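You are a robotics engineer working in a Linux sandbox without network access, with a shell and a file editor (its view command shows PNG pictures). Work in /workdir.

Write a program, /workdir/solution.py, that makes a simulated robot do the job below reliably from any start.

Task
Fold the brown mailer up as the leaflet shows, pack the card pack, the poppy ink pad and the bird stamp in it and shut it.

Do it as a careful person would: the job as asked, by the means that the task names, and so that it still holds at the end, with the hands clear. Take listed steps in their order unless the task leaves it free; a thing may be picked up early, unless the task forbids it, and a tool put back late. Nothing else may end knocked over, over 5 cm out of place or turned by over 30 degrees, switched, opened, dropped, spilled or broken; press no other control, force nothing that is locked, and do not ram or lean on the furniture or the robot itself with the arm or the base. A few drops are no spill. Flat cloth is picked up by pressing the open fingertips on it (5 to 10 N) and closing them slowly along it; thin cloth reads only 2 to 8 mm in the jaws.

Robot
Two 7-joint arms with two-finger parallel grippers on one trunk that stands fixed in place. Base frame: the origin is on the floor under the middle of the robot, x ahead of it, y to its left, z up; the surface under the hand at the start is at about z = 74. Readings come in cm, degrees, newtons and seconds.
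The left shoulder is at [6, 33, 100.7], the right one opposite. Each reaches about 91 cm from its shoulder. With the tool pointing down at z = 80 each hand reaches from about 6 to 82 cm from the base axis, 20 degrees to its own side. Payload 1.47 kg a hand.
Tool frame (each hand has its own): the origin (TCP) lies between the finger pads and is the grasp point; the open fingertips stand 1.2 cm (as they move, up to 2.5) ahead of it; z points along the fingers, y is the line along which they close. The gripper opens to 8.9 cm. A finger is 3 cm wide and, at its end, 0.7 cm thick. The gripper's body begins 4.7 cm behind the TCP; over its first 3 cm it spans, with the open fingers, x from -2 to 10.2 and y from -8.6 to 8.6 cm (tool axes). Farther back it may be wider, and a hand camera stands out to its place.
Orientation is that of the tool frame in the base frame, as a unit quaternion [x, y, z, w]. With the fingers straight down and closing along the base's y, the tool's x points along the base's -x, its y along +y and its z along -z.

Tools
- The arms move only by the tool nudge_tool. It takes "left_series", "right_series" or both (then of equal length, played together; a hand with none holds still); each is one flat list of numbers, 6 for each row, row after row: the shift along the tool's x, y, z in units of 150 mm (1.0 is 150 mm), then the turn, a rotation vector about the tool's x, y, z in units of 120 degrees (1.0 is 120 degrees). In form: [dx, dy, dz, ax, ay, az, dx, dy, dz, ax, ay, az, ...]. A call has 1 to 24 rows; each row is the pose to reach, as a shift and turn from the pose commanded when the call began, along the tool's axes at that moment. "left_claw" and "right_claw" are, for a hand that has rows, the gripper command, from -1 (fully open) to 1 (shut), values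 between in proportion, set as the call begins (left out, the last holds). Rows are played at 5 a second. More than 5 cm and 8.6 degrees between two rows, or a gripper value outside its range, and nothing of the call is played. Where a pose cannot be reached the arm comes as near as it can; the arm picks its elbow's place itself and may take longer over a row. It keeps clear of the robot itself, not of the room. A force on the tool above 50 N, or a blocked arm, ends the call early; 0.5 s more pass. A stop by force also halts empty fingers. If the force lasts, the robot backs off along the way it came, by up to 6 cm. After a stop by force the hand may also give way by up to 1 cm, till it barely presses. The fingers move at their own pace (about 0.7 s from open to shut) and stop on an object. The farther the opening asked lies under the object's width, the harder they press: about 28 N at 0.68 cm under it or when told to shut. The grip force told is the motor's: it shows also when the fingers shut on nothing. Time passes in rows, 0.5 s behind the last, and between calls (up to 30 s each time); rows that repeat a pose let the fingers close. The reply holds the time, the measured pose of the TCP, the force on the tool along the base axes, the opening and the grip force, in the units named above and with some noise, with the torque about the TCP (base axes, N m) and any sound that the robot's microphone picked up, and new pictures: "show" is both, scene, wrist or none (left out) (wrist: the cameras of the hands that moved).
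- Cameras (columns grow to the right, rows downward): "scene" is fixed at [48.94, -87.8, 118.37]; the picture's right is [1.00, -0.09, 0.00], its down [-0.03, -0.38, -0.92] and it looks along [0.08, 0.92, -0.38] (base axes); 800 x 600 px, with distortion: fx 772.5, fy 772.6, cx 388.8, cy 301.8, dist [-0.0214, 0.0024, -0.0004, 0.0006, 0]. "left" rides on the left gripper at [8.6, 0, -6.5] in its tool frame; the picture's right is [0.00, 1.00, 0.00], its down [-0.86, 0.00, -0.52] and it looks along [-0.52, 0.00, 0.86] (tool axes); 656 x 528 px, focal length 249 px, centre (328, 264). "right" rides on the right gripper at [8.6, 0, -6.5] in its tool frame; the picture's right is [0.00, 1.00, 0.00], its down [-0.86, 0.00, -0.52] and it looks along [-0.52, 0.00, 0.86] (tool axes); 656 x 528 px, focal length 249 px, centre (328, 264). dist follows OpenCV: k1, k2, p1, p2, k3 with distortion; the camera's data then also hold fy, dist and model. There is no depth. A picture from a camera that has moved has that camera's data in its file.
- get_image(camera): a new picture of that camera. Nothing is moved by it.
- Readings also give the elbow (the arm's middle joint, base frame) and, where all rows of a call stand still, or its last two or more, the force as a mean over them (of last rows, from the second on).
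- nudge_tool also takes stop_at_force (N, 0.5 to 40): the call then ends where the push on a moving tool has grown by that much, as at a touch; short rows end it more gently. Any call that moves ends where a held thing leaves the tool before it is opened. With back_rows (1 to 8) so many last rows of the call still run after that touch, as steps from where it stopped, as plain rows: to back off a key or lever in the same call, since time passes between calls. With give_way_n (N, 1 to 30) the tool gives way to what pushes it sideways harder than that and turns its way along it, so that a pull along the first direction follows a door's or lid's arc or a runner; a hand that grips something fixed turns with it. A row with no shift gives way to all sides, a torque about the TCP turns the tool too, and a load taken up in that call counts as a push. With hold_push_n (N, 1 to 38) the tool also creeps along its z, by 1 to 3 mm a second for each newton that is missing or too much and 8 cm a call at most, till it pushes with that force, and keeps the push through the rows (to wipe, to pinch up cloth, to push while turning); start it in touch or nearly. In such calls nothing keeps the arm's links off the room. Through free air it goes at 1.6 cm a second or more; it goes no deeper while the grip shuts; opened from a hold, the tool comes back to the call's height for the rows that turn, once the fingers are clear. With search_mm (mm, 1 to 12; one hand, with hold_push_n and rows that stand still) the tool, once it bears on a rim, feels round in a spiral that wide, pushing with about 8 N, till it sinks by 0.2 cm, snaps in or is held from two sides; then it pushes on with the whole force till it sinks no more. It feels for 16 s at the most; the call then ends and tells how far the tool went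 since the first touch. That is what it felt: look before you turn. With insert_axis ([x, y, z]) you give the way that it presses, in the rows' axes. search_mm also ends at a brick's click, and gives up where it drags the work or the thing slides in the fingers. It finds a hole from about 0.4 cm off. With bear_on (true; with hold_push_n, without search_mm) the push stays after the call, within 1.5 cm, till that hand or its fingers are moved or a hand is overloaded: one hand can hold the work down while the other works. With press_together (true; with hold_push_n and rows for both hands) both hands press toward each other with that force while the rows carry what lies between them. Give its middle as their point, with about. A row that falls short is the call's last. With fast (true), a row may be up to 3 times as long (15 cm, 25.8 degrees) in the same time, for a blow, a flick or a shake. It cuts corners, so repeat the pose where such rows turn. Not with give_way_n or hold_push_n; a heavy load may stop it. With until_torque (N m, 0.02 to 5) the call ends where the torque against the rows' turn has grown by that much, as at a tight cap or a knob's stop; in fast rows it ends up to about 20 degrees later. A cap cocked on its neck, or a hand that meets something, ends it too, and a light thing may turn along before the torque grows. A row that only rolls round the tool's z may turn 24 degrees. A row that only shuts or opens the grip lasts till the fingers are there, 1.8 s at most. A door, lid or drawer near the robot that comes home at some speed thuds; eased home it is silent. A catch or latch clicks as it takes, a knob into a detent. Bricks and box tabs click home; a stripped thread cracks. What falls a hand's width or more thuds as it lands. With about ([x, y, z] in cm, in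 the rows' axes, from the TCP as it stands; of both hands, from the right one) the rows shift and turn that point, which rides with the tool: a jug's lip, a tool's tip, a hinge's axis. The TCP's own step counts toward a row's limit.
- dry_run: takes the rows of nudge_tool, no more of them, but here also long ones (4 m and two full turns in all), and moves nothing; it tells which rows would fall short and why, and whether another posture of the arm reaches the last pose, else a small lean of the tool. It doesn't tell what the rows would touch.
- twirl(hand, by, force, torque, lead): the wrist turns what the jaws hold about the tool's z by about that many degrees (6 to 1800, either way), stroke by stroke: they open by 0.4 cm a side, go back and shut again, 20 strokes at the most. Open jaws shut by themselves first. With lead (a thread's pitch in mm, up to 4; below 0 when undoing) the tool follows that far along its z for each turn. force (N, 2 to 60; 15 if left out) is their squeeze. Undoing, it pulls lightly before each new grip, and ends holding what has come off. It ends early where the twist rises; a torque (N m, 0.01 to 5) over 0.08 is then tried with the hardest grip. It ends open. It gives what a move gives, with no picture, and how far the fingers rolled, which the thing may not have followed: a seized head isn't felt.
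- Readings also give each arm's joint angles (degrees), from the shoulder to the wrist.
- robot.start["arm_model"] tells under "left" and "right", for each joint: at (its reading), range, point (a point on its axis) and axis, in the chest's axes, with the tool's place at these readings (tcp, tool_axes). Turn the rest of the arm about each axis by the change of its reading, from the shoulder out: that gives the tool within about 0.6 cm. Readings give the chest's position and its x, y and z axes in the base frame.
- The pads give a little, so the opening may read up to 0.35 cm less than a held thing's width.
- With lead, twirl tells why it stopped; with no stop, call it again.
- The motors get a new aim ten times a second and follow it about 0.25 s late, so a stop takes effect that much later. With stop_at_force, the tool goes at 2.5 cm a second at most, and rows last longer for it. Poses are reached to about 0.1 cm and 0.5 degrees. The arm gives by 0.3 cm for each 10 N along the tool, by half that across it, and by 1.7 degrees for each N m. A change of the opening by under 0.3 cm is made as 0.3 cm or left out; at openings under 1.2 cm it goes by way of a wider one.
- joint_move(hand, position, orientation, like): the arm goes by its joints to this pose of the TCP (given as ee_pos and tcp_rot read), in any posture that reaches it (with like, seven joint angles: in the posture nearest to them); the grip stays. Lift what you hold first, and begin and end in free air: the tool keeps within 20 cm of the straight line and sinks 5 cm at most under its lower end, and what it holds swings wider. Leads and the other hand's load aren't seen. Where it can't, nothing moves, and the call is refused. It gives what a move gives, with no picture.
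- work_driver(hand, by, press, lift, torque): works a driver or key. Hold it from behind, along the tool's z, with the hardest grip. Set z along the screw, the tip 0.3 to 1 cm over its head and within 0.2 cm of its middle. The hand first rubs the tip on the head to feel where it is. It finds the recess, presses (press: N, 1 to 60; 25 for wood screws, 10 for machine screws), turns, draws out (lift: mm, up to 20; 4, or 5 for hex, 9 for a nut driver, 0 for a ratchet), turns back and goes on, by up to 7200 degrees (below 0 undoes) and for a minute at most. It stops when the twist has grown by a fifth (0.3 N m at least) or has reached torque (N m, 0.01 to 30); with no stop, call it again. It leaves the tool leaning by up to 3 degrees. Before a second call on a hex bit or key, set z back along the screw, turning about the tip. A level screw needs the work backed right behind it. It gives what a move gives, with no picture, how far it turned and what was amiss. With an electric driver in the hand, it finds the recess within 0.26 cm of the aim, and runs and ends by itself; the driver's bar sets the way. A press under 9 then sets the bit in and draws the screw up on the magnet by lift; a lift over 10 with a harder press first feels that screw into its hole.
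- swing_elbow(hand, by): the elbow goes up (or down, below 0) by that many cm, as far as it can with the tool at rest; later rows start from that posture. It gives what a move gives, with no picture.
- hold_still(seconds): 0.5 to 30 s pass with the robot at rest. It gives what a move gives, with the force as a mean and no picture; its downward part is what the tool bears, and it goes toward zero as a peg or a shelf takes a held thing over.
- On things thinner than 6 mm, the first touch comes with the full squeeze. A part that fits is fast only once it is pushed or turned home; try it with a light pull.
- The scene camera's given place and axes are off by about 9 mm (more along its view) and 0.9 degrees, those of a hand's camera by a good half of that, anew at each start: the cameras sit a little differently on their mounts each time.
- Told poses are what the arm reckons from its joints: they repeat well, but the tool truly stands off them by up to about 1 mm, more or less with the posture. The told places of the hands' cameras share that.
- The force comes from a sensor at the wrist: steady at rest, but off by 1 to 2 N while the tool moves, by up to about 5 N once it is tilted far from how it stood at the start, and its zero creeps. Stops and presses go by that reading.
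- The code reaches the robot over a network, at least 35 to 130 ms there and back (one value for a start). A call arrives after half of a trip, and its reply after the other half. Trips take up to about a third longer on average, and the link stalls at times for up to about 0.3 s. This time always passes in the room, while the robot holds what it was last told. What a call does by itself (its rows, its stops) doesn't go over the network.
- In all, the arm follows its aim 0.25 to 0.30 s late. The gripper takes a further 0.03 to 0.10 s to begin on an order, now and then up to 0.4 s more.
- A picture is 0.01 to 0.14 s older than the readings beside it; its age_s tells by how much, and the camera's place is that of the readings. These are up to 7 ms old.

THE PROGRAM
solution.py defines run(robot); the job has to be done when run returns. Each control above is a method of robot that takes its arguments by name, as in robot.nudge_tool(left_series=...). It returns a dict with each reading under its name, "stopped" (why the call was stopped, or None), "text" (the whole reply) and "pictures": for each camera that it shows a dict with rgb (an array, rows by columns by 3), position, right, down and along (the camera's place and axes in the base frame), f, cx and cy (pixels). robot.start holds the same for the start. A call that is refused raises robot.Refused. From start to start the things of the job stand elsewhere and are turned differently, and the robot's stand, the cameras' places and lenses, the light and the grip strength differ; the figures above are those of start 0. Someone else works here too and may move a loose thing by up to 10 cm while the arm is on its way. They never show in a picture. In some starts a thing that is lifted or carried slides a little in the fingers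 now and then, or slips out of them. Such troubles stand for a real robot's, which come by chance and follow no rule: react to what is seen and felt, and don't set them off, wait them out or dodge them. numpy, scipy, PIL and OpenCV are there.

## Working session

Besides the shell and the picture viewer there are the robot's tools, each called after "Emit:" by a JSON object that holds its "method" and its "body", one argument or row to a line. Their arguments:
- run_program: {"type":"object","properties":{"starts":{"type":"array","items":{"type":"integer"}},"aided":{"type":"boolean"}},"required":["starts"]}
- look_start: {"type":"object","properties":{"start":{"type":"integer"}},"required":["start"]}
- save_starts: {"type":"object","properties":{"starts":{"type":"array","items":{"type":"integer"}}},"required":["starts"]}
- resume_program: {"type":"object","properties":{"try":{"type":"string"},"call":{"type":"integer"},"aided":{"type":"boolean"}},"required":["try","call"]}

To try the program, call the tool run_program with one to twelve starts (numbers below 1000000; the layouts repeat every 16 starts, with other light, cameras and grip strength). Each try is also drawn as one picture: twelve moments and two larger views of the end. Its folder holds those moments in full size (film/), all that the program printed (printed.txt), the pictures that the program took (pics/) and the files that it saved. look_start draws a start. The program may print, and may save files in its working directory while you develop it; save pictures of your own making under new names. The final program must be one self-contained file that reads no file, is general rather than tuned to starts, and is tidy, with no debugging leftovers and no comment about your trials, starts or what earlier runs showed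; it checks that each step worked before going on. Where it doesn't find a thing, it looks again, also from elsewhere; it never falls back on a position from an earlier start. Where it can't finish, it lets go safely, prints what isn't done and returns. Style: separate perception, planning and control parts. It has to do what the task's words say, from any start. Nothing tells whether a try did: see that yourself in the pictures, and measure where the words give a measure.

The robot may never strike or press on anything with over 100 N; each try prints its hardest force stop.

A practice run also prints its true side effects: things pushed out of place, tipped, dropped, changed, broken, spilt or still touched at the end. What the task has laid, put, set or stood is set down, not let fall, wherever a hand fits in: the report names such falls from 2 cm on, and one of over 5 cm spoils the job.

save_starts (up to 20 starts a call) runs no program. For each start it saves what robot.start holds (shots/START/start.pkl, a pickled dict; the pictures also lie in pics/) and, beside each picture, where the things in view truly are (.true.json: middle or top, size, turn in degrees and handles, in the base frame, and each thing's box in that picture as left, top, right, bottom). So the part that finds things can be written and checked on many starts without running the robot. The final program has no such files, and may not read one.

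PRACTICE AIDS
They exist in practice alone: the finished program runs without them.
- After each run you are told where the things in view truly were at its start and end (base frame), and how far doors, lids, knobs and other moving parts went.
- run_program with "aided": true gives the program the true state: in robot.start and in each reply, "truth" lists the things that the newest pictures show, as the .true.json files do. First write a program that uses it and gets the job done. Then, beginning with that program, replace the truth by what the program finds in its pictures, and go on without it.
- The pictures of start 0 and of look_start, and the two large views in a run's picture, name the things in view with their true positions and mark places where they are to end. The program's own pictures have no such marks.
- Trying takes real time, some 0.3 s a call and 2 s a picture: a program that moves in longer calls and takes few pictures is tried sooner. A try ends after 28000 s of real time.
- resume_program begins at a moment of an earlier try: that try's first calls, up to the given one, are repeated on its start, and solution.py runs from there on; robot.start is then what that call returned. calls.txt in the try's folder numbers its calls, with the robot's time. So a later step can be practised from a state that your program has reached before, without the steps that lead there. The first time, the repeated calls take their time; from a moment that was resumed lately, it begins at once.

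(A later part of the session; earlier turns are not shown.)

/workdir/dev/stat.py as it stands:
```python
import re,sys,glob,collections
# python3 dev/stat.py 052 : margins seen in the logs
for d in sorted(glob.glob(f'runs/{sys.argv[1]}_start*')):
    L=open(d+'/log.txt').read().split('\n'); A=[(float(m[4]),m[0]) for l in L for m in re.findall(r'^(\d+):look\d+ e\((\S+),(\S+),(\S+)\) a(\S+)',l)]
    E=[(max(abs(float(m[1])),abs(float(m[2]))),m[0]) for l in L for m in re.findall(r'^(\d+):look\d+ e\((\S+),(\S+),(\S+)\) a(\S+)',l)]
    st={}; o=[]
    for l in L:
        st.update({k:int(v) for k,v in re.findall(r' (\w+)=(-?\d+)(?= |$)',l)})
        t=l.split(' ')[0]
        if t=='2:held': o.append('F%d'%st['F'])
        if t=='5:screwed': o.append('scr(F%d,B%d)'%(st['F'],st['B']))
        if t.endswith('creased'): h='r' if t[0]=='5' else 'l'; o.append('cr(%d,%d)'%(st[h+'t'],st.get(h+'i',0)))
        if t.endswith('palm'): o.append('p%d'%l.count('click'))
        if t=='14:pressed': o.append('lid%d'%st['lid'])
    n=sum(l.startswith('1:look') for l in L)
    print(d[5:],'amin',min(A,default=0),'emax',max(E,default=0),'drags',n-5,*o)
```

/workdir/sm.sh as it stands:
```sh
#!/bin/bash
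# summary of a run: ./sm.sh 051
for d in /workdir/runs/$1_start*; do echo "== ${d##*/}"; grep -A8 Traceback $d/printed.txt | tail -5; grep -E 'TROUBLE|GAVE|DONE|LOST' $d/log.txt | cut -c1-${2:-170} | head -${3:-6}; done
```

Emit:
{"method": "run_program", "body": {
  "starts": [17,21,22,23,24,25,30,31,42],
  "aided": true
}}

```text
start 17: the program ran to its end; ended at 601 s after 332 calls; force stops 0; side effects: none; picture: runs/053_start17/film.png
truly, at the start (base frame, cm): brown mailer middle [57.9, 19.8, 74.1], turned -87.0 degrees; card pack middle [71.3, -19.5, 75.2], turned -63.0 degrees; brown mailer inside top [58.3, 19.8, 74.3], turned -87.0 degrees; poppy ink pad middle [63.0, -23.2, 75.2], turned -70.0 degrees; bird stamp middle [55.3, -26.7, 75.3], turned -60.0 degrees; brown mailer front wall middle [48.1, 19.2, 74.1], turned to 0.0 degrees (shut 90.0, open 0.0); brown mailer right front ear middle [48.9, 7.0, 74.1], turned to -0.0 degrees (shut 90.0, open 0.0); brown mailer left front ear middle [47.5, 31.5, 74.1], turned to -0.0 degrees (shut 90.0, open 0.0); brown mailer right inner wall middle [59.1, -1.6, 74.1], turned to 0.0 degrees (shut 90.0, open 0.0); order tray middle [63.5, -23.0, 74.6], turned -66.0 degrees; brown mailer right outer wall middle [58.7, 6.3, 74.1], turned to 0.0 degrees (shut 90.0, open 0.0); brown mailer right wall top middle [58.9, 2.3, 74.1], turned to 0.0 degrees (shut 90.0, open 0.0); brown mailer left outer wall middle [57.1, 33.3, 74.1], turned to 0.0 degrees (shut 90.0, open 0.0); brown mailer left wall top middle [56.9, 37.2, 74.1], turned to 0.0 degrees (shut 90.0, open 0.0); brown mailer back wall middle [67.7, 20.3, 74.1], turned to -0.0 degrees (shut 90.0, open 0.0); brown mailer right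 back ear middle [68.2, 8.1, 74.1], turned to 0.0 degrees (shut 90.0, open 0.0)
truly, at the end (base frame, cm): brown mailer right wall top middle [54.9, 5.5, 81.5], turned to 86.5 degrees (shut 90.0, open 0.0); brown mailer left wall top middle [54.4, 24.6, 81.4], turned to 90.8 degrees (shut 90.0, open 0.0); order tray middle [63.5, -23.0, 74.6], turned -66.0 degrees; brown mailer right outer wall middle [54.9, 5.2, 77.8], turned to 89.6 degrees (shut 90.0, open 0.0); brown mailer left outer wall middle [54.4, 24.9, 77.8], turned to 89.6 degrees (shut 90.0, open 0.0); brown mailer right inner wall middle [54.9, 5.9, 77.9], turned to 92.9 degrees (shut 90.0, open 0.0); brown mailer left inner wall middle [54.4, 24.2, 77.8], turned to 88.6 degrees (shut 90.0, open 0.0); brown mailer left lid wing middle [54.5, 23.6, 78.5], turned to 93.1 degrees (shut 90.0, open 0.0); brown mailer right lid wing middle [55.0, 6.5, 78.5], turned to 93.7 degrees (shut 90.0, open 0.0); brown mailer right front ear middle [51.5, 5.4, 77.7], turned to 89.5 degrees (shut 90.0, open 0.0); brown mailer back wall middle [60.7, 15.2, 77.8], turned to 91.0 degrees (shut 90.0, open 0.0); brown mailer lid middle [54.7, 15.0, 81.2], turned to 91.1 degrees (shut 90.0, open 0.0); brown mailer tuck flap middle [48.8, 14.9, 77.7], turned to 88.5 degrees (shut 90.0, open 0.0); brown mailer front wall middle [48.5, 14.9, 77.8], turned to 89.2 degrees (shut 90.0, open 0.0); short spring quoin middle [65.8, 41.6, 49.9], turned -90.0 degrees; long spring quoin middle [65.8, 33.8, 49.9], turned 0.0 degrees
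truly, parts that move: brown mailer front wall turns from 90 (shut) to 0 (open) degrees: 0 at the start, -4.8 to 138.2 on the way, 89.2 at the end; brown mailer right front ear turns from 90 (shut) to 0 (open) degrees: -0 at the start, -5.1 to 147.4 on the way, 89.5 at the end; brown mailer left front ear turns from 90 (shut) to 0 (open) degrees: -0 at the start, -5.1 to 147.6 on the way, 89.6 at the end; brown mailer right inner wall turns from 90 (shut) to 0 (open) degrees: 0 at the start, 0 to 105.8 on the way, 92.9 at the end; brown mailer right outer wall turns from 90 (shut) to 0 (open) degrees: 0 at the start, 0 to 90.3 on the way, 89.6 at the end; brown mailer right wall top turns from 90 (shut) to 0 (open) degrees: 0 at the start, 0 to 99.7 on the way, 86.5 at the end; brown mailer left outer wall turns from 90 (shut) to 0 (open) degrees: 0 at the start, -0.1 to 90.3 on the way, 89.6 at the end; brown mailer left wall top turns from 90 (shut) to 0 (open) degrees: 0 at the start, 0 to 99.8 on the way, 90.8 at the end

start 21: the program ran to its end; ended at 603 s after 354 calls; force stops 0; side effects: none; picture: runs/053_start21/film.png
truly, at the start (base frame, cm): brown mailer middle [53.1, 24.2, 74.1], turned -118.0 degrees; card pack middle [55.2, -7.7, 75.2], turned 17.0 degrees; brown mailer inside top [53.5, 24.0, 74.3], turned -118.0 degrees; poppy ink pad middle [57.4, -16.4, 75.2], turned 10.0 degrees; bird stamp middle [59.5, -24.7, 75.3], turned 20.0 degrees; brown mailer front wall middle [44.5, 28.7, 74.1], turned to 0.0 degrees (shut 90.0, open 0.0); brown mailer right front ear middle [38.8, 17.8, 74.1], turned to -0.0 degrees (shut 90.0, open 0.0); brown mailer right outer wall middle [46.8, 12.2, 74.1], turned to 0.0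 degrees (shut 90.0, open 0.0); brown mailer left front ear middle [50.3, 39.5, 74.1], turned to -0.0 degrees (shut 90.0, open 0.0); brown mailer right wall top middle [44.9, 8.7, 74.1], turned to 0.0 degrees (shut 90.0, open 0.0); brown mailer back wall middle [61.8, 19.6, 74.1], turned to -0.0 degrees (shut 90.0, open 0.0); brown mailer left outer wall middle [59.4, 36.1, 74.1], turned to 0.0 degrees (shut 90.0, open 0.0); brown mailer right back ear middle [55.9, 8.8, 74.1], turned to 0.0 degrees (shut 90.0, open 0.0); brown mailer right inner wall middle [43.1, 5.2, 74.1], turned to 0.0 degrees (shut 90.0, open 0.0); brown mailer left wall top middle [61.3, 39.6, 74.1], turned to 0.0 degrees (shut 90.0, open 0.0); brown mailer left back ear middle [67.4, 30.5, 74.1], turned to 0.0 degrees (shut 90.0, open 0.0)
truly, at the end (base frame, cm): order tray middle [57.3, -15.9, 74.6], turned 14.0 degrees; brown mailer right wall top middle [49.7, 5.4, 81.5], turned to 85.2 degrees (shut 90.0, open 0.0); brown mailer left wall top middle [49.3, 24.4, 81.4], turned to 91.3 degrees (shut 90.0, open 0.0); brown mailer right outer wall middle [49.7, 5.0, 77.8], turned to 89.6 degrees (shut 90.0, open 0.0); brown mailer left outer wall middle [49.3, 24.7, 77.8], turned to 89.6 degrees (shut 90.0, open 0.0); brown mailer right inner wall middle [49.7, 5.7, 77.9], turned to 94.2 degrees (shut 90.0, open 0.0); brown mailer right lid wing middle [49.8, 6.3, 78.5], turned to 92.6 degrees (shut 90.0, open 0.0); brown mailer left inner wall middle [49.3, 24.0, 77.8], turned to 88.1 degrees (shut 90.0, open 0.0); brown mailer left lid wing middle [49.4, 23.3, 78.5], turned to 95.4 degrees (shut 90.0, open 0.0); brown mailer back wall middle [55.6, 15.0, 77.8], turned to 91.0 degrees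 (shut 90.0, open 0.0); brown mailer lid middle [49.5, 14.9, 81.2], turned to 91.1 degrees (shut 90.0, open 0.0); brown mailer tuck flap middle [43.6, 14.8, 77.7], turned to 88.5 degrees (shut 90.0, open 0.0); brown mailer front wall middle [43.3, 14.7, 77.8], turned to 89.2 degrees (shut 90.0, open 0.0)
truly, parts that move: brown mailer front wall turns from 90 (shut) to 0 (open) degrees: 0 at the start, -4.5 to 137.7 on the way, 89.2 at the end; brown mailer right front ear turns from 90 (shut) to 0 (open) degrees: -0 at the start, -4.3 to 151.6 on the way, 89.5 at the end; brown mailer right outer wall turns from 90 (shut) to 0 (open) degrees: 0 at the start, 0 to 90.3 on the way, 89.6 at the end; brown mailer left front ear turns from 90 (shut) to 0 (open) degrees: -0 at the start, -4.3 to 144.8 on the way, 89.6 at the end; brown mailer right wall top turns from 90 (shut) to 0 (open) degrees: 0 at the start, 0 to 99.4 on the way, 85.2 at the end; brown mailer back wall turns from 90 (shut) to 0 (open) degrees: -0 at the start, -1.1 to 91.1 on the way, 91 at the end; brown mailer left outer wall turns from 90 (shut) to 0 (open) degrees: 0 at the start, -0.1 to 90.3 on the way, 89.6 at the end; brown mailer right back ear turns from 90 (shut) to 0 (open) degrees: 0 at the start, -1.9 to 136.1 on the way, 89.6 at the end

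start 22: the program ran to its end; ended at 576 s after 342 calls; force stops 0; side effects: none; picture: runs/053_start22/film.png
truly, at the start (base frame, cm): brown mailer middle [57.8, 17.0, 74.1], turned -55.0 degrees; card pack middle [59.9, -20.9, 75.2], turned 56.0 degrees; brown mailer inside top [58.1, 17.3, 74.3], turned -55.0 degrees; poppy ink pad middle [67.1, -26.3, 75.2], turned 49.0 degrees; bird stamp middle [74.0, -31.4, 75.3], turned 59.0 degrees; brown mailer front wall middle [49.8, 11.4, 74.1], turned to 0.0 degrees (shut 90.0, open 0.0); brown mailer left front ear middle [42.9, 21.5, 74.1], turned to -0.0 degrees (shut 90.0, open 0.0); brown mailer left outer wall middle [50.1, 28.1, 74.1], turned to -0.0 degrees (shut 90.0, open 0.0); brown mailer right front ear middle [56.9, 1.4, 74.1], turned to -0.0 degrees (shut 90.0, open 0.0); brown mailer left wall top middle [47.8, 31.3, 74.1], turned to 0.0 degrees (shut 90.0, open 0.0); brown mailer left inner wall middle [45.5, 34.6, 74.1], turned to 0.0 degrees (shut 90.0, open 0.0); brown mailer right outer wall middle [65.6, 6.0, 74.1], turned to 0.0 degrees (shut 90.0, open 0.0); brown mailer back wall middle [65.9, 22.7, 74.1], turned to -0.0 degrees (shut 90.0, open 0.0); brown mailer left back ear middle [58.7, 32.6, 74.1], turned to 0.0 degrees (shut 90.0, open 0.0); brown mailer right wall top middle [67.9, 2.7, 74.1], turned to 0.0 degrees (shut 90.0, open 0.0); brown mailer right back ear middle [72.8, 12.5, 74.1], turned to 0.0 degrees (shut 90.0, open 0.0)
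truly, at the end (base frame, cm): brown mailer left wall top middle [54.3, 24.6, 81.5], turned to 90.2 degrees (shut 90.0, open 0.0); brown mailer right wall top middle [54.8, 5.6, 81.5], turned to 85.6 degrees (shut 90.0, open 0.0); brown mailer left outer wall middle [54.3, 24.9, 77.8], turned to 89.6 degrees (shut 90.0, open 0.0); brown mailer right outer wall middle [54.8, 5.2, 77.8], turned to 89.6 degrees (shut 90.0, open 0.0); brown mailer left inner wall middle [54.3, 24.2, 77.9], turned to 89.3 degrees (shut 90.0, open 0.0); brown mailer right inner wall middle [54.8, 6.0, 77.9], turned to 93.8 degrees (shut 90.0, open 0.0); brown mailer right lid wing middle [54.9, 6.5, 78.5], turned to 92.7 degrees (shut 90.0, open 0.0); brown mailer left lid wing middle [54.5, 23.5, 78.5], turned to 96.0 degrees (shut 90.0, open 0.0); order tray middle [66.7, -26.0, 74.6], turned 53.0 degrees; brown mailer back wall middle [60.6, 15.2, 77.8], turned to 91.0 degrees (shut 90.0, open 0.0); brown mailer lid middle [54.6, 15.1, 81.2], turned to 91.1 degrees (shut 90.0, open 0.0); brown mailer tuck flap middle [48.7, 15.0, 77.7], turned to 88.5 degrees (shut 90.0, open 0.0); brown mailer front wall middle [48.4, 14.9, 77.8], turned to 89.2 degrees (shut 90.0, open 0.0); yellow t-shirt middle [82.9, 66.2, 77.8], its own corners (two of the hem, then the upper outer ends) [[77.2, 66.6, 74.5], [81.0, 66.0, 74.5], [85.4, 56.6, 74.5], [78.2, 74.1, 74.5]], the middle of its top edge [92.4, 65.5, 74.5], 20% lying open; plywood shirt bin middle [83.0, 65.5, 76.5], turned -90.0 degrees
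truly, parts that move: brown mailer front wall turns from 90 (shut) to 0 (open) degrees: 0 at the start, -5 to 137.8 on the way, 89.2 at the end; brown mailer left front ear turns from 90 (shut) to 0 (open) degrees: -0 at the start, -4.5 to 147.2 on the way, 89.6 at the end; brown mailer left outer wall turns from 90 (shut) to 0 (open) degrees: -0 at the start, -0.1 to 90.3 on the way, 89.6 at the end; brown mailer right front ear turns from 90 (shut) to 0 (open) degrees: -0 at the start, -4.5 to 147.8 on the way, 89.5 at the end; brown mailer left wall top turns from 90 (shut) to 0 (open) degrees: 0 at the start, 0 to 99.5 on the way, 90.2 at the end; brown mailer left inner wall turns from 90 (shut) to 0 (open) degrees: 0 at the start, 0 to 106.9 on the way, 89.3 at the end; brown mailer right outer wall turns from 90 (shut) to 0 (open) degrees: 0 at the start, 0 to 90.3 on the way, 89.6 at the end; brown mailer back wall turns from 90 (shut) to 0 (open) degrees: -0 at the start, -1.3 to 91.1 on the way, 91 at the end

start 23: the program ran to its end; ended at 568 s after 343 calls; force stops 0; side effects: none; picture: runs/053_start23/film.png
truly, at the start (base frame, cm): brown mailer middle [56.9, 24.1, 74.1], turned -62.0 degrees; card pack middle [55.0, -13.2, 75.2], turned 25.0 degrees; brown mailer inside top [57.3, 24.3, 74.3], turned -62.0 degrees; poppy ink pad middle [58.3, -21.5, 75.2], turned 18.0 degrees; bird stamp middle [61.5, -29.4, 75.3], turned 28.0 degrees; brown mailer front wall middle [48.3, 19.6, 74.1], turned to 0.0 degrees (shut 90.0, open 0.0); brown mailer right front ear middle [54.0, 8.8, 74.1], turned to -0.0 degrees (shut 90.0, open 0.0); brown mailer left front ear middle [42.7, 30.5, 74.1], turned to -0.0 degrees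 (shut 90.0, open 0.0); order tray middle [58.2, -21.1, 74.6], turned 22.0 degrees; brown mailer right outer wall middle [63.2, 12.2, 74.1], turned to 0.0 degrees (shut 90.0, open 0.0); brown mailer left outer wall middle [50.7, 36.1, 74.1], turned to 0.0 degrees (shut 90.0, open 0.0); brown mailer right wall top middle [65.0, 8.6, 74.1], turned to 0.0 degrees (shut 90.0, open 0.0); brown mailer left wall top middle [48.8, 39.6, 74.1], turned to 0.0 degrees (shut 90.0, open 0.0); brown mailer right inner wall middle [66.8, 5.2, 74.1], turned to 0.0 degrees (shut 90.0, open 0.0); brown mailer back wall middle [65.6, 28.7, 74.1], turned to -0.0 degrees (shut 90.0, open 0.0); brown mailer right back ear middle [71.2, 17.7, 74.1], turned to 0.0 degrees (shut 90.0, open 0.0)
truly, at the end (base frame, cm): order tray middle [58.2, -21.1, 74.6], turned 22.0 degrees; brown mailer right wall top middle [50.0, 5.4, 81.5], turned to 86.4 degrees (shut 90.0, open 0.0); brown mailer left wall top middle [49.5, 24.5, 81.5], turned to 89.6 degrees (shut 90.0, open 0.0); brown mailer right outer wall middle [50.0, 5.1, 77.8], turned to 89.6 degrees (shut 90.0, open 0.0); brown mailer left outer wall middle [49.5, 24.8, 77.8], turned to 89.6 degrees (shut 90.0, open 0.0); brown mailer right lid wing middle [50.1, 6.3, 78.5], turned to 90.3 degrees (shut 90.0, open 0.0); brown mailer right inner wall middle [50.0, 5.8, 77.9], turned to 93.0 degrees (shut 90.0, open 0.0); brown mailer left inner wall middle [49.6, 24.1, 77.9], turned to 89.9 degrees (shut 90.0, open 0.0); brown mailer left lid wing middle [49.7, 23.4, 78.5], turned to 95.2 degrees (shut 90.0, open 0.0); brown mailer back wall middle [55.9, 15.1, 77.8], turned to 91.0 degrees (shut 90.0, open 0.0); brown mailer lid middle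 [49.8, 14.9, 81.2], turned to 91.1 degrees (shut 90.0, open 0.0); brown mailer tuck flap middle [43.9, 14.8, 77.7], turned to 88.5 degrees (shut 90.0, open 0.0); brown mailer front wall middle [43.6, 14.8, 77.8], turned to 89.2 degrees (shut 90.0, open 0.0); yellow t-shirt middle [77.9, 76.2, 77.8], its own corners (two of the hem, then the upper outer ends) [[72.2, 76.6, 74.5], [76.0, 76.0, 74.5], [80.4, 66.6, 74.5], [73.2, 84.1, 74.5]], the middle of its top edge [87.4, 75.5, 74.5], 20% lying open; plywood shirt bin middle [78.0, 75.5, 76.5], turned -90.0 degrees
truly, parts that move: brown mailer front wall turns from 90 (shut) to 0 (open) degrees: 0 at the start, -5.4 to 137.8 on the way, 89.2 at the end; brown mailer right front ear turns from 90 (shut) to 0 (open) degrees: -0 at the start, -4.5 to 150.1 on the way, 89.5 at the end; brown mailer left front ear turns from 90 (shut) to 0 (open) degrees: -0 at the start, -4.5 to 145 on the way, 89.5 at the end; brown mailer right outer wall turns from 90 (shut) to 0 (open) degrees: 0 at the start, 0 to 90.3 on the way, 89.6 at the end; brown mailer left outer wall turns from 90 (shut) to 0 (open) degrees: 0 at the start, -0.1 to 90.3 on the way, 89.6 at the end; brown mailer right wall top turns from 90 (shut) to 0 (open) degrees: 0 at the start, 0 to 99.1 on the way, 86.4 at the end; brown mailer left wall top turns from 90 (shut) to 0 (open) degrees: 0 at the start, 0 to 98.9 on the way, 89.6 at the end; brown mailer right inner wall turns from 90 (shut) to 0 (open) degrees: 0 at the start, 0 to 107.9 on the way, 93 at the end

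start 24: the program ran to its end; ended at 584 s after 342 calls; force stops 0; side effects: none; picture: runs/053_start24/film.png
truly, at the start (base frame, cm): brown mailer middle [52.7, 9.4, 74.1], turned -123.0 degrees; card pack middle [70.9, -33.6, 75.2], turned -114.0 degrees; brown mailer inside top [53.1, 9.2, 74.3], turned -123.0 degrees; poppy ink pad middle [62.9, -29.6, 75.2], turned -121.0 degrees; bird stamp middle [55.3, -25.8, 75.3], turned -111.0 degrees; order tray middle [63.3, -29.8, 74.6], turned -117.0 degrees; brown mailer front wall middle [44.5, 14.7, 74.1], turned to 0.0 degrees (shut 90.0, open 0.0); brown mailer right front ear middle [38.0, 4.4, 74.1], turned to -0.0 degrees (shut 90.0, open 0.0); brown mailer right inner wall middle [41.2, -8.6, 74.1], turned to 0.0 degrees (shut 90.0, open 0.0); brown mailer right lid wing middle [62.9, -10.7, 74.1], turned to 0.0 degrees (shut 90.0, open 0.0); brown mailer right back ear middle [54.2, -6.1, 74.1], turned to 0.0 degrees (shut 90.0, open 0.0); brown mailer right wall top middle [43.3, -5.3, 74.1], turned to 0.0 degrees (shut 90.0, open 0.0); brown mailer right outer wall middle [45.4, -1.9, 74.1], turned to 0.0 degrees (shut 90.0, open 0.0); brown mailer left front ear middle [51.2, 25.0, 74.1], turned to -0.0 degrees (shut 90.0, open 0.0); brown mailer left outer wall middle [60.0, 20.8, 74.1], turned to 0.0 degrees (shut 90.0, open 0.0); brown mailer back wall middle [61.0, 4.1, 74.1], turned to -0.0 degrees (shut 90.0, open 0.0)
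truly, at the end (base frame, cm): brown mailer right wall top middle [49.7, 5.4, 81.5], turned to 85.0 degrees (shut 90.0, open 0.0); brown mailer left wall top middle [49.3, 24.5, 81.4], turned to 90.6 degrees (shut 90.0, open 0.0); brown mailer right outer wall middle [49.7, 5.1, 77.8], turned to 89.6 degrees (shut 90.0, open 0.0); brown mailer left outer wall middle [49.3, 24.8, 77.8], turned to 89.6 degrees (shut 90.0, open 0.0); brown mailer right lid wing middle [49.8, 6.2, 78.5], turned to 89.4 degrees (shut 90.0, open 0.0); brown mailer right inner wall middle [49.7, 5.8, 77.9], turned to 94.4 degrees (shut 90.0, open 0.0); brown mailer left inner wall middle [49.3, 24.1, 77.8], turned to 88.8 degrees (shut 90.0, open 0.0); brown mailer left lid wing middle [49.4, 23.4, 78.5], turned to 95.5 degrees (shut 90.0, open 0.0); order tray middle [63.3, -29.8, 74.6], turned -117.0 degrees; brown mailer back wall middle [55.6, 15.1, 77.8], turned to 91.0 degrees (shut 90.0, open 0.0); brown mailer lid middle [49.5, 15.0, 81.2], turned to 91.1 degrees (shut 90.0, open 0.0); brown mailer tuck flap middle [43.6, 14.8, 77.7], turned to 88.5 degrees (shut 90.0, open 0.0); brown mailer front wall middle [43.3, 14.8, 77.8], turned to 89.2 degrees (shut 90.0, open 0.0); plywood shirt bin middle [78.0, 65.5, 76.5], turned -90.0 degrees
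truly, parts that move: brown mailer front wall turns from 90 (shut) to 0 (open) degrees: 0 at the start, -4.7 to 137 on the way, 89.2 at the end; brown mailer right front ear turns from 90 (shut) to 0 (open) degrees: -0 at the start, -3.2 to 148 on the way, 89.5 at the end; brown mailer right inner wall turns from 90 (shut) to 0 (open) degrees: 0 at the start, 0 to 106.3 on the way, 94.4 at the end; brown mailer right lid wing turns from 90 (shut) to 0 (open) degrees: 0 at the start, 0 to 152.6 on the way, 89.4 at the end; brown mailer right back ear turns from 90 (shut) to 0 (open) degrees: 0 at the start, -2.1 to 137.2 on the way, 89.6 at the end; brown mailer right wall top turns from 90 (shut) to 0 (open) degrees: 0 at the start, 0 to 96.7 on the way, 85 at the end; brown mailer right outer wall turns from 90 (shut) to 0 (open) degrees: 0 at the start, 0 to 90.3 on the way, 89.6 at the end; brown mailer left front ear turns from 90 (shut) to 0 (open) degrees: -0 at the start, -3.2 to 145.8 on the way, 89.6 at the end

start 25: the program ran to its end; ended at 584 s after 336 calls; force stops 0; side effects: none; picture: runs/053_start25/film.png
truly, at the start (base frame, cm): brown mailer middle [52.7, 21.3, 74.1], turned -100.0 degrees; card pack middle [66.3, -16.9, 75.2], turned 72.0 degrees; brown mailer inside top [53.1, 21.2, 74.3], turned -100.0 degrees; poppy ink pad middle [74.8, -20.1, 75.2], turned 65.0 degrees; bird stamp middle [82.7, -23.1, 75.3], turned 75.0 degrees; brown mailer back wall middle [62.3, 19.6, 74.1], turned to -0.0 degrees (shut 90.0, open 0.0); brown mailer front wall middle [43.0, 23.0, 74.1], turned to 0.0 degrees (shut 90.0, open 0.0); brown mailer right outer wall middle [50.3, 8.0, 74.1], turned to 0.0 degrees (shut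 90.0, open 0.0); brown mailer right back ear middle [60.1, 7.5, 74.1], turned to 0.0 degrees (shut 90.0, open 0.0); brown mailer right front ear middle [41.0, 10.9, 74.1], turned to -0.0 degrees (shut 90.0, open 0.0); brown mailer right wall top middle [49.7, 4.1, 74.1], turned to 0.0 degrees (shut 90.0, open 0.0); brown mailer left outer wall middle [55.0, 34.6, 74.1], turned to 0.0 degrees (shut 90.0, open 0.0); brown mailer left back ear middle [64.3, 31.7, 74.1], turned to 0.0 degrees (shut 90.0, open 0.0); brown mailer left front ear middle [45.2, 35.0, 74.1], turned to -0.0 degrees (shut 90.0, open 0.0); brown mailer right inner wall middle [49.0, 0.2, 74.1], turned to 0.0 degrees (shut 90.0, open 0.0); brown mailer lid middle [71.8, 18.0, 74.1], turned to -0.0 degrees (shut 90.0, open 0.0)
truly, at the end (base frame, cm): brown mailer left wall top middle [49.3, 24.5, 81.4], turned to 92.2 degrees (shut 90.0, open 0.0); brown mailer right wall top middle [49.8, 5.4, 81.5], turned to 87.4 degrees (shut 90.0, open 0.0); brown mailer left outer wall middle [49.3, 24.8, 77.8], turned to 89.6 degrees (shut 90.0, open 0.0); brown mailer right outer wall middle [49.8, 5.1, 77.8], turned to 89.6 degrees (shut 90.0, open 0.0); brown mailer right lid wing middle [49.9, 6.2, 78.5], turned to 89.2 degrees (shut 90.0, open 0.0); brown mailer left inner wall middle [49.3, 24.1, 77.8], turned to 87.2 degrees (shut 90.0, open 0.0); brown mailer right inner wall middle [49.8, 5.8, 77.9], turned to 92.1 degrees (shut 90.0, open 0.0); brown mailer left lid wing middle [49.4, 23.4, 78.5], turned to 94.9 degrees (shut 90.0, open 0.0); order tray middle [74.3, -19.9, 74.6], turned 69.0 degrees; brown mailer back wall middle [55.6, 15.1, 77.8], turned to 91.0 degrees (shut 90.0, open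 0.0); brown mailer lid middle [49.6, 15.0, 81.2], turned to 91.1 degrees (shut 90.0, open 0.0); brown mailer tuck flap middle [43.6, 14.8, 77.7], turned to 88.5 degrees (shut 90.0, open 0.0); brown mailer front wall middle [43.3, 14.8, 77.8], turned to 89.2 degrees (shut 90.0, open 0.0); yellow t-shirt middle [77.9, 71.2, 77.8], its own corners (two of the hem, then the upper outer ends) [[72.2, 71.6, 74.5], [76.0, 71.0, 74.5], [80.4, 61.6, 74.5], [73.2, 79.1, 74.5]], the middle of its top edge [87.4, 70.5, 74.5], 20% lying open; plywood shirt bin middle [78.0, 70.5, 76.5], turned -90.0 degrees
truly, parts that move: brown mailer back wall turns from 90 (shut) to 0 (open) degrees: -0 at the start, -1.2 to 91.1 on the way, 91 at the end; brown mailer front wall turns from 90 (shut) to 0 (open) degrees: 0 at the start, -4.8 to 137.2 on the way, 89.2 at the end; brown mailer right outer wall turns from 90 (shut) to 0 (open) degrees: 0 at the start, 0 to 90.3 on the way, 89.6 at the end; brown mailer right back ear turns from 90 (shut) to 0 (open) degrees: 0 at the start, -1.8 to 136 on the way, 89.6 at the end; brown mailer right front ear turns from 90 (shut) to 0 (open) degrees: -0 at the start, -3.5 to 152.6 on the way, 89.5 at the end; brown mailer right wall top turns from 90 (shut) to 0 (open) degrees: 0 at the start, 0 to 99.5 on the way, 87.4 at the end; brown mailer left outer wall turns from 90 (shut) to 0 (open) degrees: 0 at the start, -0.1 to 90.3 on the way, 89.6 at the end; brown mailer left back ear turns from 90 (shut) to 0 (open) degrees: 0 at the start, -1.7 to 137.6 on the way, 89.6 at the end

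start 30: the program ran to its end; ended at 565 s after 332 calls; force stops 0; side effects: none; picture: runs/053_start30/film.png
truly, at the start (base frame, cm): brown mailer middle [54.1, 18.4, 74.1], turned -78.0 degrees; card pack middle [54.0, -19.1, 75.2], turned 88.0 degrees; brown mailer inside top [54.5, 18.5, 74.3], turned -78.0 degrees; poppy ink pad middle [62.9, -19.8, 75.2], turned 81.0 degrees; bird stamp middle [71.4, -20.5, 75.3], turned 91.0 degrees; brown mailer front wall middle [44.5, 16.4, 74.1], turned to 0.0 degrees (shut 90.0, open 0.0); brown mailer left front ear middle [42.0, 28.4, 74.1], turned to -0.0 degrees (shut 90.0, open 0.0); brown mailer right front ear middle [47.2, 4.4, 74.1], turned to -0.0 degrees (shut 90.0, open 0.0); brown mailer left outer wall middle [51.2, 31.6, 74.1], turned to 0.0 degrees (shut 90.0, open 0.0); brown mailer left wall top middle [50.4, 35.5, 74.1], turned to 0.0 degrees (shut 90.0, open 0.0); brown mailer right outer wall middle [56.9, 5.2, 74.1], turned to 0.0 degrees (shut 90.0, open 0.0); order tray middle [62.4, -19.8, 74.6], turned 85.0 degrees; brown mailer back wall middle [63.7, 20.5, 74.1], turned to -0.0 degrees (shut 90.0, open 0.0); brown mailer left inner wall middle [49.6, 39.4, 74.1], turned to 0.0 degrees (shut 90.0, open 0.0); brown mailer right wall top middle [57.8, 1.3, 74.1], turned to 0.0 degrees (shut 90.0, open 0.0); brown mailer left back ear middle [60.9, 32.5, 74.1], turned to 0.0 degrees (shut 90.0, open 0.0)
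truly, at the end (base frame, cm): order tray middle [62.4, -19.8, 74.6], turned 85.0 degrees; brown mailer left wall top middle [49.5, 24.2, 81.4], turned to 91.3 degrees (shut 90.0, open 0.0); brown mailer right wall top middle [49.8, 5.2, 81.5], turned to 87.4 degrees (shut 90.0, open 0.0); brown mailer left outer wall middle [49.5, 24.6, 77.8], turned to 89.6 degrees (shut 90.0, open 0.0); brown mailer right outer wall middle [49.8, 4.9, 77.8], turned to 89.6 degrees (shut 90.0, open 0.0); brown mailer left inner wall middle [49.5, 23.9, 77.8], turned to 88.1 degrees (shut 90.0, open 0.0); brown mailer left lid wing middle [49.7, 23.2, 78.5], turned to 94.0 degrees (shut 90.0, open 0.0); brown mailer right lid wing middle [49.9, 6.0, 78.5], turned to 89.4 degrees (shut 90.0, open 0.0); brown mailer right inner wall middle [49.8, 5.6, 77.9], turned to 92.0 degrees (shut 90.0, open 0.0); brown mailer back wall middle [55.7, 14.8, 77.8], turned to 91.0 degrees (shut 90.0, open 0.0); brown mailer lid middle [49.7, 14.7, 81.2], turned to 91.1 degrees (shut 90.0, open 0.0); brown mailer tuck flap middle [43.7, 14.7, 77.7], turned to 88.5 degrees (shut 90.0, open 0.0); brown mailer front wall middle [43.4, 14.7, 77.8], turned to 89.2 degrees (shut 90.0, open 0.0); plywood shirt bin middle [78.0, 70.5, 76.5], turned -90.0 degrees; long spring quoin middle [60.8, 28.8, 49.9], turned 0.0 degrees; furniture tray middle [74.0, 36.0, 49.1], turned -90.0 degrees
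truly, parts that move: brown mailer front wall turns from 90 (shut) to 0 (open) degrees: 0 at the start, -5 to 139.4 on the way, 89.2 at the end; brown mailer left front ear turns from 90 (shut) to 0 (open) degrees: -0 at the start, -6.7 to 146.1 on the way, 89.6 at the end; brown mailer right front ear turns from 90 (shut) to 0 (open) degrees: -0 at the start, -6.7 to 145.6 on the way, 89.5 at the end; brown mailer left outer wall turns from 90 (shut) to 0 (open) degrees: 0 at the start, -0.1 to 90.3 on the way, 89.6 at the end; brown mailer left wall top turns from 90 (shut) to 0 (open) degrees: 0 at the start, 0 to 99.5 on the way, 91.3 at the end; brown mailer right outer wall turns from 90 (shut) to 0 (open) degrees: 0 at the start, -0.2 to 90.3 on the way, 89.6 at the end; brown mailer back wall turns from 90 (shut) to 0 (open) degrees: -0 at the start, -1.2 to 91.1 on the way, 91 at the end; brown mailer left inner wall turns from 90 (shut) to 0 (open) degrees: 0 at the start, 0 to 104.5 on the way, 88.1 at the end

start 31: the program ran to its end; ended at 244 s after 213 calls; force stops 0; side effects: none; picture: runs/053_start31/film.png
truly, at the start (base frame, cm): brown mailer middle [53.7, 23.5, 74.1], turned -89.0 degrees; card pack middle [70.5, -16.4, 75.2], turned -80.0 degrees; brown mailer inside top [54.1, 23.5, 74.3], turned -89.0 degrees; poppy ink pad middle [61.6, -17.6, 75.2], turned -87.0 degrees; bird stamp middle [53.2, -18.7, 75.3], turned -77.0 degrees; order tray middle [62.1, -17.5, 74.6], turned -83.0 degrees; brown mailer front wall middle [44.0, 23.3, 74.1], turned to 0.0 degrees (shut 90.0, open 0.0); brown mailer right front ear middle [44.2, 11.1, 74.1], turned to -0.0 degrees (shut 90.0, open 0.0); brown mailer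 right outer wall middle [53.9, 10.0, 74.1], turned to 0.0 degrees (shut 90.0, open 0.0); brown mailer right wall top middle [54.0, 6.0, 74.1], turned to 0.0 degrees (shut 90.0, open 0.0); brown mailer left front ear middle [43.9, 35.6, 74.1], turned to -0.0 degrees (shut 90.0, open 0.0); brown mailer right inner wall middle [54.0, 2.1, 74.1], turned to 0.0 degrees (shut 90.0, open 0.0); brown mailer left outer wall middle [53.5, 37.0, 74.1], turned to 0.0 degrees (shut 90.0, open 0.0); brown mailer back wall middle [63.5, 23.6, 74.1], turned to -0.0 degrees (shut 90.0, open 0.0); brown mailer right back ear middle [63.6, 11.3, 74.1], turned to 0.0 degrees (shut 90.0, open 0.0); brown mailer left wall top middle [53.5, 40.9, 74.1], turned to 0.0 degrees (shut 90.0, open 0.0)
truly, at the end (base frame, cm): brown mailer middle [53.7, 23.5, 74.1], turned -89.0 degrees; card pack middle [70.5, -16.4, 75.2], turned -80.0 degrees; brown mailer inside top [54.1, 23.5, 74.3], turned -89.0 degrees; poppy ink pad middle [61.6, -17.6, 75.2], turned -87.0 degrees; bird stamp middle [53.2, -18.7, 75.3], turned -77.0 degrees; brown mailer right inner wall middle [54.0, 2.1, 74.1], turned to 0.0 degrees (shut 90.0, open 0.0); brown mailer left inner wall middle [53.4, 44.9, 74.1], turned to 0.0 degrees (shut 90.0, open 0.0); brown mailer left wall top middle [53.5, 40.9, 74.1], turned to 0.0 degrees (shut 90.0, open 0.0); brown mailer right wall top middle [54.0, 6.0, 74.1], turned to 0.0 degrees (shut 90.0, open 0.0); brown mailer left outer wall middle [53.5, 37.0, 74.1], turned to 0.0 degrees (shut 90.0, open 0.0); brown mailer right outer wall middle [53.9, 10.0, 74.1], turned to 0.0 degrees (shut 90.0, open 0.0); brown mailer left back ear middle [63.2, 35.9, 74.1], turned to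 0.0 degrees (shut 90.0, open 0.0); brown mailer right back ear middle [63.6, 11.3, 74.1], turned to 0.0 degrees (shut 90.0, open 0.0); brown mailer left front ear middle [43.9, 35.6, 74.1], turned to -0.0 degrees (shut 90.0, open 0.0); brown mailer right front ear middle [44.2, 11.1, 74.1], turned to -0.0 degrees (shut 90.0, open 0.0); order tray middle [62.1, -17.5, 74.6], turned -83.0 degrees
truly, parts that move: brown mailer front wall turns from 90 (shut) to 0 (open) degrees: 0 at the start, 0 to 0 on the way, 0 at the end; brown mailer right front ear turns from 90 (shut) to 0 (open) degrees: -0 at the start, -0 to -0 on the way, -0 at the end; brown mailer right outer wall turns from 90 (shut) to 0 (open) degrees: 0 at the start, 0 to 0 on the way, 0 at the end; brown mailer right wall top turns from 90 (shut) to 0 (open) degrees: 0 at the start, 0 to 0 on the way, 0 at the end; brown mailer left front ear turns from 90 (shut) to 0 (open) degrees: -0 at the start, -0 to -0 on the way, -0 at the end; brown mailer right inner wall turns from 90 (shut) to 0 (open) degrees: 0 at the start, 0 to 0 on the way, 0 at the end; brown mailer left outer wall turns from 90 (shut) to 0 (open) degrees: 0 at the start, 0 to 0 on the way, 0 at the end; brown mailer back wall turns from 90 (shut) to 0 (open) degrees: -0 at the start, -0 to -0 on the way, -0 at the end

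start 42: the program ran to its end; ended at 634 s after 385 calls; force stops 0; side effects: none; picture: runs/053_start42/film.png
truly, at the start (base frame, cm): brown mailer middle [52.3, 16.2, 74.1], turned -114.0 degrees; card pack middle [60.0, -41.3, 75.2], turned -165.0 degrees; brown mailer inside top [52.7, 16.0, 74.3], turned -114.0 degrees; poppy ink pad middle [58.1, -32.5, 75.2], turned -172.0 degrees; bird stamp middle [56.3, -24.2, 75.3], turned -162.0 degrees; brown mailer front wall middle [43.4, 20.2, 74.1], turned to 0.0 degrees (shut 90.0, open 0.0); brown mailer right front ear middle [38.4, 9.0, 74.1], turned to -0.0 degrees (shut 90.0, open 0.0); brown mailer right outer wall middle [46.7, 3.9, 74.1], turned to 0.0 degrees (shut 90.0, open 0.0); brown mailer right inner wall middle [43.5, -3.3, 74.1], turned to 0.0 degrees (shut 90.0, open 0.0); brown mailer right wall top middle [45.1, 0.3, 74.1], turned to 0.0 degrees (shut 90.0, open 0.0); order tray middle [58.2, -33.0, 74.6], turned -168.0 degrees; brown mailer back wall middle [61.2, 12.2, 74.1], turned to -0.0 degrees (shut 90.0, open 0.0); brown mailer right back ear middle [56.1, 1.1, 74.1], turned to 0.0 degrees (shut 90.0, open 0.0); brown mailer left front ear middle [48.5, 31.4, 74.1], turned to -0.0 degrees (shut 90.0, open 0.0); brown mailer left outer wall middle [57.9, 28.5, 74.1], turned to 0.0 degrees (shut 90.0, open 0.0); brown mailer left wall top middle [59.5, 32.1, 74.1], turned to 0.0 degrees (shut 90.0, open 0.0)
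truly, at the end (base frame, cm): brown mailer left wall top middle [49.4, 24.6, 81.4], turned to 91.7 degrees (shut 90.0, open 0.0); brown mailer right wall top middle [49.8, 5.5, 81.5], turned to 87.3 degrees (shut 90.0, open 0.0); brown mailer left outer wall middle [49.4, 24.9, 77.8], turned to 89.6 degrees (shut 90.0, open 0.0); brown mailer right outer wall middle [49.8, 5.2, 77.8], turned to 89.6 degrees (shut 90.0, open 0.0); brown mailer left inner wall middle [49.4, 24.2, 77.8], turned to 87.7 degrees (shut 90.0, open 0.0); brown mailer right lid wing middle [49.9, 6.4, 78.5], turned to 89.8 degrees (shut 90.0, open 0.0); brown mailer right inner wall middle [49.8, 5.9, 77.9], turned to 92.1 degrees (shut 90.0, open 0.0); brown mailer left lid wing middle [49.5, 23.5, 78.5], turned to 94.9 degrees (shut 90.0, open 0.0); brown mailer back wall middle [55.7, 15.2, 77.8], turned to 91.0 degrees (shut 90.0, open 0.0); brown mailer lid middle [49.6, 15.1, 81.2], turned to 91.1 degrees (shut 90.0, open 0.0); order tray middle [58.2, -33.0, 74.6], turned -168.0 degrees; brown mailer tuck flap middle [43.7, 14.9, 77.7], turned to 88.5 degrees (shut 90.0, open 0.0); brown mailer front wall middle [43.4, 14.9, 77.8], turned to 89.2 degrees (shut 90.0, open 0.0); plywood shirt bin middle [78.0, 65.5, 76.5], turned -90.0 degrees
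truly, parts that move: brown mailer front wall turns from 90 (shut) to 0 (open) degrees: 0 at the start, -4.9 to 137.6 on the way, 89.2 at the end; brown mailer right front ear turns from 90 (shut) to 0 (open) degrees: -0 at the start, -4.1 to 147.8 on the way, 89.5 at the end; brown mailer right outer wall turns from 90 (shut) to 0 (open) degrees: 0 at the start, 0 to 90.3 on the way, 89.6 at the end; brown mailer right inner wall turns from 90 (shut) to 0 (open) degrees: 0 at the start, -0.1 to 104.5 on the way, 92.1 at the end; brown mailer right wall top turns from 90 (shut) to 0 (open) degrees: 0 at the start, -0.1 to 99.5 on the way, 87.3 at the end; brown mailer back wall turns from 90 (shut) to 0 (open) degrees: -0 at the start, -1.3 to 91.1 on the way, 91 at the end; brown mailer right back ear turns from 90 (shut) to 0 (open) degrees: 0 at the start, -1.5 to 134.4 on the way, 89.6 at the end; brown mailer left front ear turns from 90 (shut) to 0 (open) degrees: -0 at the start, -4.1 to 145.4 on the way, 89.5 at the end
```

```bash
cd /workdir
mkdir -p dev/src_053 && cp src/*.py dev/src_053/; ./sm.sh 053 160 4; python3 dev/stat.py 053; ls runs/053_start31 | head -30 | tr '\n' ' '; for s in 21 42; do grep -E '^(8|9|10):' runs/053_start$s/log.txt | cut -c1-210; echo; done
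```

```text
== 053_start17
14:DONE #332 t600 | 
== 053_start21
14:DONE #354 t603 | 
== 053_start22
14:DONE #342 t575 | 
== 053_start23
14:DONE #343 t568 | 
== 053_start24
14:DONE #342 t584 | 
== 053_start25
10:find30 LOST #231 t374 |l[-22.8 -1.2 13.9] F[-2 1 0] w2.97 | pad=(50.0,15.1,76.7,180,0) <row 7 (right hand): force on tool changed by as much as >
14:DONE #336 t584 |l[-23.1 10.3 14.4] F[-2 1 1] w6.93 | 
== 053_start30
14:DONE #332 t565 | 
== 053_start31
TROUBLE the flat mailer was not found [100 -64 -107 105 -24 63 -92] [-19 51 56 107 -6 24 -66] ['survey']
TROUBLE the flat mailer was not found [102 -60 -111 104 -19 62 -96] [-18 52 56 106 -7 23 -66] ['survey']
TROUBLE the flat mailer was not found [101 -64 -107 104 -24 63 -92] [-19 51 56 107 -6 24 -66] ['survey']
GAVE UP the flat mailer was not found
== 053_start42
1:look8 LOST #47 t59 |l[-0.6 -0.6 0.2] F[-4 -5 26] w8.93 |r[11.1 19.8 4.2] F[1 -1 -3] | B=17 rw=22 lid=6 c=(46.7,26.0,-90,0)
TROUBLE the mailer is not to be seen where it should be [114 -44 -108 137 -64 48 -127] [-1 72 45 73 51 33 -124] ['fold_back_wall', 'lift_lid', 'look']
14:DONE #385 t634 | 
053_start17 amin (0.81, '1') emax (0.3, '4') drags 1 F138 scr(F88,B83) cr(99,8) p2 cr(100,10) p2 lid91
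053_start21 amin (0.91, '1') emax (0.3, '12') drags 2 F138 scr(F86,B84) cr(98,8) p2 cr(99,11) p2 lid91
053_start22 amin (0.82, '1') emax (0.3, '12') drags 2 F138 scr(F86,B83) cr(96,8) p2 cr(99,10) p2 lid91
053_start23 amin (0.89, '1') emax (0.2, '4') drags 2 F138 scr(F86,B83) cr(98,8) p2 cr(99,10) p2 lid91
053_start24 amin (0.8, '1') emax (0.4, '12') drags 2 F137 scr(F81,B87) cr(94,9) p2 cr(98,11) p2 lid91
053_start25 amin (0.88, '1') emax (0.2, '8') drags 1 F137 scr(F86,B84) cr(99,9) p2 cr(99,11) p2 lid91
053_start30 amin (0.85, '1') emax (0.4, '4') drags 1 F139 scr(F87,B84) cr(99,9) p2 cr(100,10) p2 lid91
053_start31 amin 0 emax 0 drags -5
053_start42 amin (0.62, '1') emax (0.5, '11') drags 7 F138 scr(F86,B87) cr(99,9) p2 cr(99,10) p2 lid91
calls.txt film film.png log.txt pics printed.txt snap_01_survey.pkl snap_02_survey.pkl snap_03_survey.pkl snap_04_survey.pkl snap_05_survey.pkl snap_06_survey.pkl snap_07_survey.pkl snap_08_survey.pkl snap_09_survey.pkl snap_10_survey.pkl snap_11_survey.pkl snap_12_survey.pkl snap_13_survey.pkl snap_14_survey.pkl snap_15_survey.pkl snap_16_survey.pkl snap_17_abort.pkl snap_18_survey.pkl snap_19_survey.pkl snap_20_survey.pkl snap_21_survey.pkl snap_22_survey.pkl snap_23_survey.pkl snap_24_survey.pkl 8:find25 e(0.0,0.1,0) #204 t323 | 
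8:find26 e(0.1,0.3,0) #207 t326 | 
8:look27 e(-0.1,-0.1,0) a1.00  #212 t332 | pack=(55.1,-7.5,75.2,17,0)
8:carried #214 t340 |r[-0.1 0.0 10.8] F[0 -0 -0] w5.47 | pack=(50.0,15.0,85.3,-180,0)
8:carried #215 t342 |r[-0.1 0.0 1.7] F[0 -1 -1] w5.47 | pack=(50.0,15.0,76.2,-180,0)
9:find28 e(0.1,0.1,-0) #222 t353 | pack=(50.0,15.0,75.1,-180,0) <row 7 (right hand): force on tool changed by as much as >
9:find29 e(0.1,0.2,0) #225 t356 | 
9:look30 e(-0.1,-0.1,0) a1.00  #230 t361 | 
9:carried #232 t370 |r[-0.1 0.2 10.7] F[0 -0 -1] w4.6 | pad=(50.2,15.0,85.2,-180,0)
9:carried #233 t371 |r[-0.1 0.2 3.3] F[0 -0 -0] w4.6 | pad=(50.2,15.0,77.8,-180,0)
10:find31 e(-0.0,0.2,0) #240 t384 | pad=(50.2,15.1,76.7,-180,0) <row 6 (right hand): force on tool changed by as much as >
10:find32 e(0.2,0.3,0) #243 t388 | 
10:find33 e(0.3,0.3,-1) #251 t397 | stamp=(56.9,-19.4,75.3,21,0) <row 3 (right hand): force on tool changed by as much as >
10:find34 e(0.1,0.3,-0) #254 t400 | 
10:look35 e(-0.1,-0.1,0) a1.00  #259 t405 | stamp=(56.9,-19.2,75.3,21,0)
10:carried #261 t413 |r[-0.2 0.3 10.4] F[0 0 -0] w4.22 | stamp=(50.4,15.0,85.2,-180,1)
10:carried #262 t414 |r[-0.2 0.3 4.7] F[0 0 0] w4.22 | stamp=(50.4,15.1,79.5,-180,1)

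8:find34 e(-0.1,-0.1,0) #247 t371 | 
8:find35 e(-0.0,-0.1,0) #250 t374 | 
8:look36 e(0.2,0.1,0) a0.98  #255 t379 | 
8:carried #257 t387 |r[0.2 0.4 10.7] F[-0 -1 0] w5.53 | pack=(50.0,15.0,85.2,0,0)
8:carried #258 t388 |r[0.2 0.4 1.8] F[-1 -0 0] w5.53 | pack=(50.1,15.0,76.2,0,0)
9:find37 e(-0.0,-0.2,0) #265 t401 | pack=(50.0,15.0,75.1,0,0) <row 7 (right hand): force on tool changed by as much as >
9:find38 e(-0.1,-0.0,2) #268 t405 | 
9:look39 e(0.2,0.1,0) a0.98  #273 t410 | pad=(58.1,-32.6,75.2,-170,0)
9:carried #275 t418 |r[0.3 0.5 10.8] F[-0 0 0] w4.61 | pad=(50.1,14.9,85.3,0,0)
9:carried #276 t420 |r[0.3 0.5 3.4] F[-1 -0 -0] w4.61 | pad=(50.0,14.9,77.8,0,0)
10:find40 e(-0.1,-0.1,0) #283 t431 | pad=(50.1,15.0,76.7,0,0) <row 7 (right hand): force on tool changed by as much as >
10:find41 e(-0.1,-0.1,0) #286 t434 | 
10:look42 e(0.2,0.1,0) a0.97  #291 t439 | 
10:carried #293 t447 |r[0.2 0.4 11.0] F[-0 -0 0] w4.2 | stamp=(50.0,15.0,85.5,0,0)
10:carried #294 t448 |r[0.1 0.4 5.2] F[-0 -0 0] w4.2 | stamp=(50.0,15.1,79.8,0,0)
```

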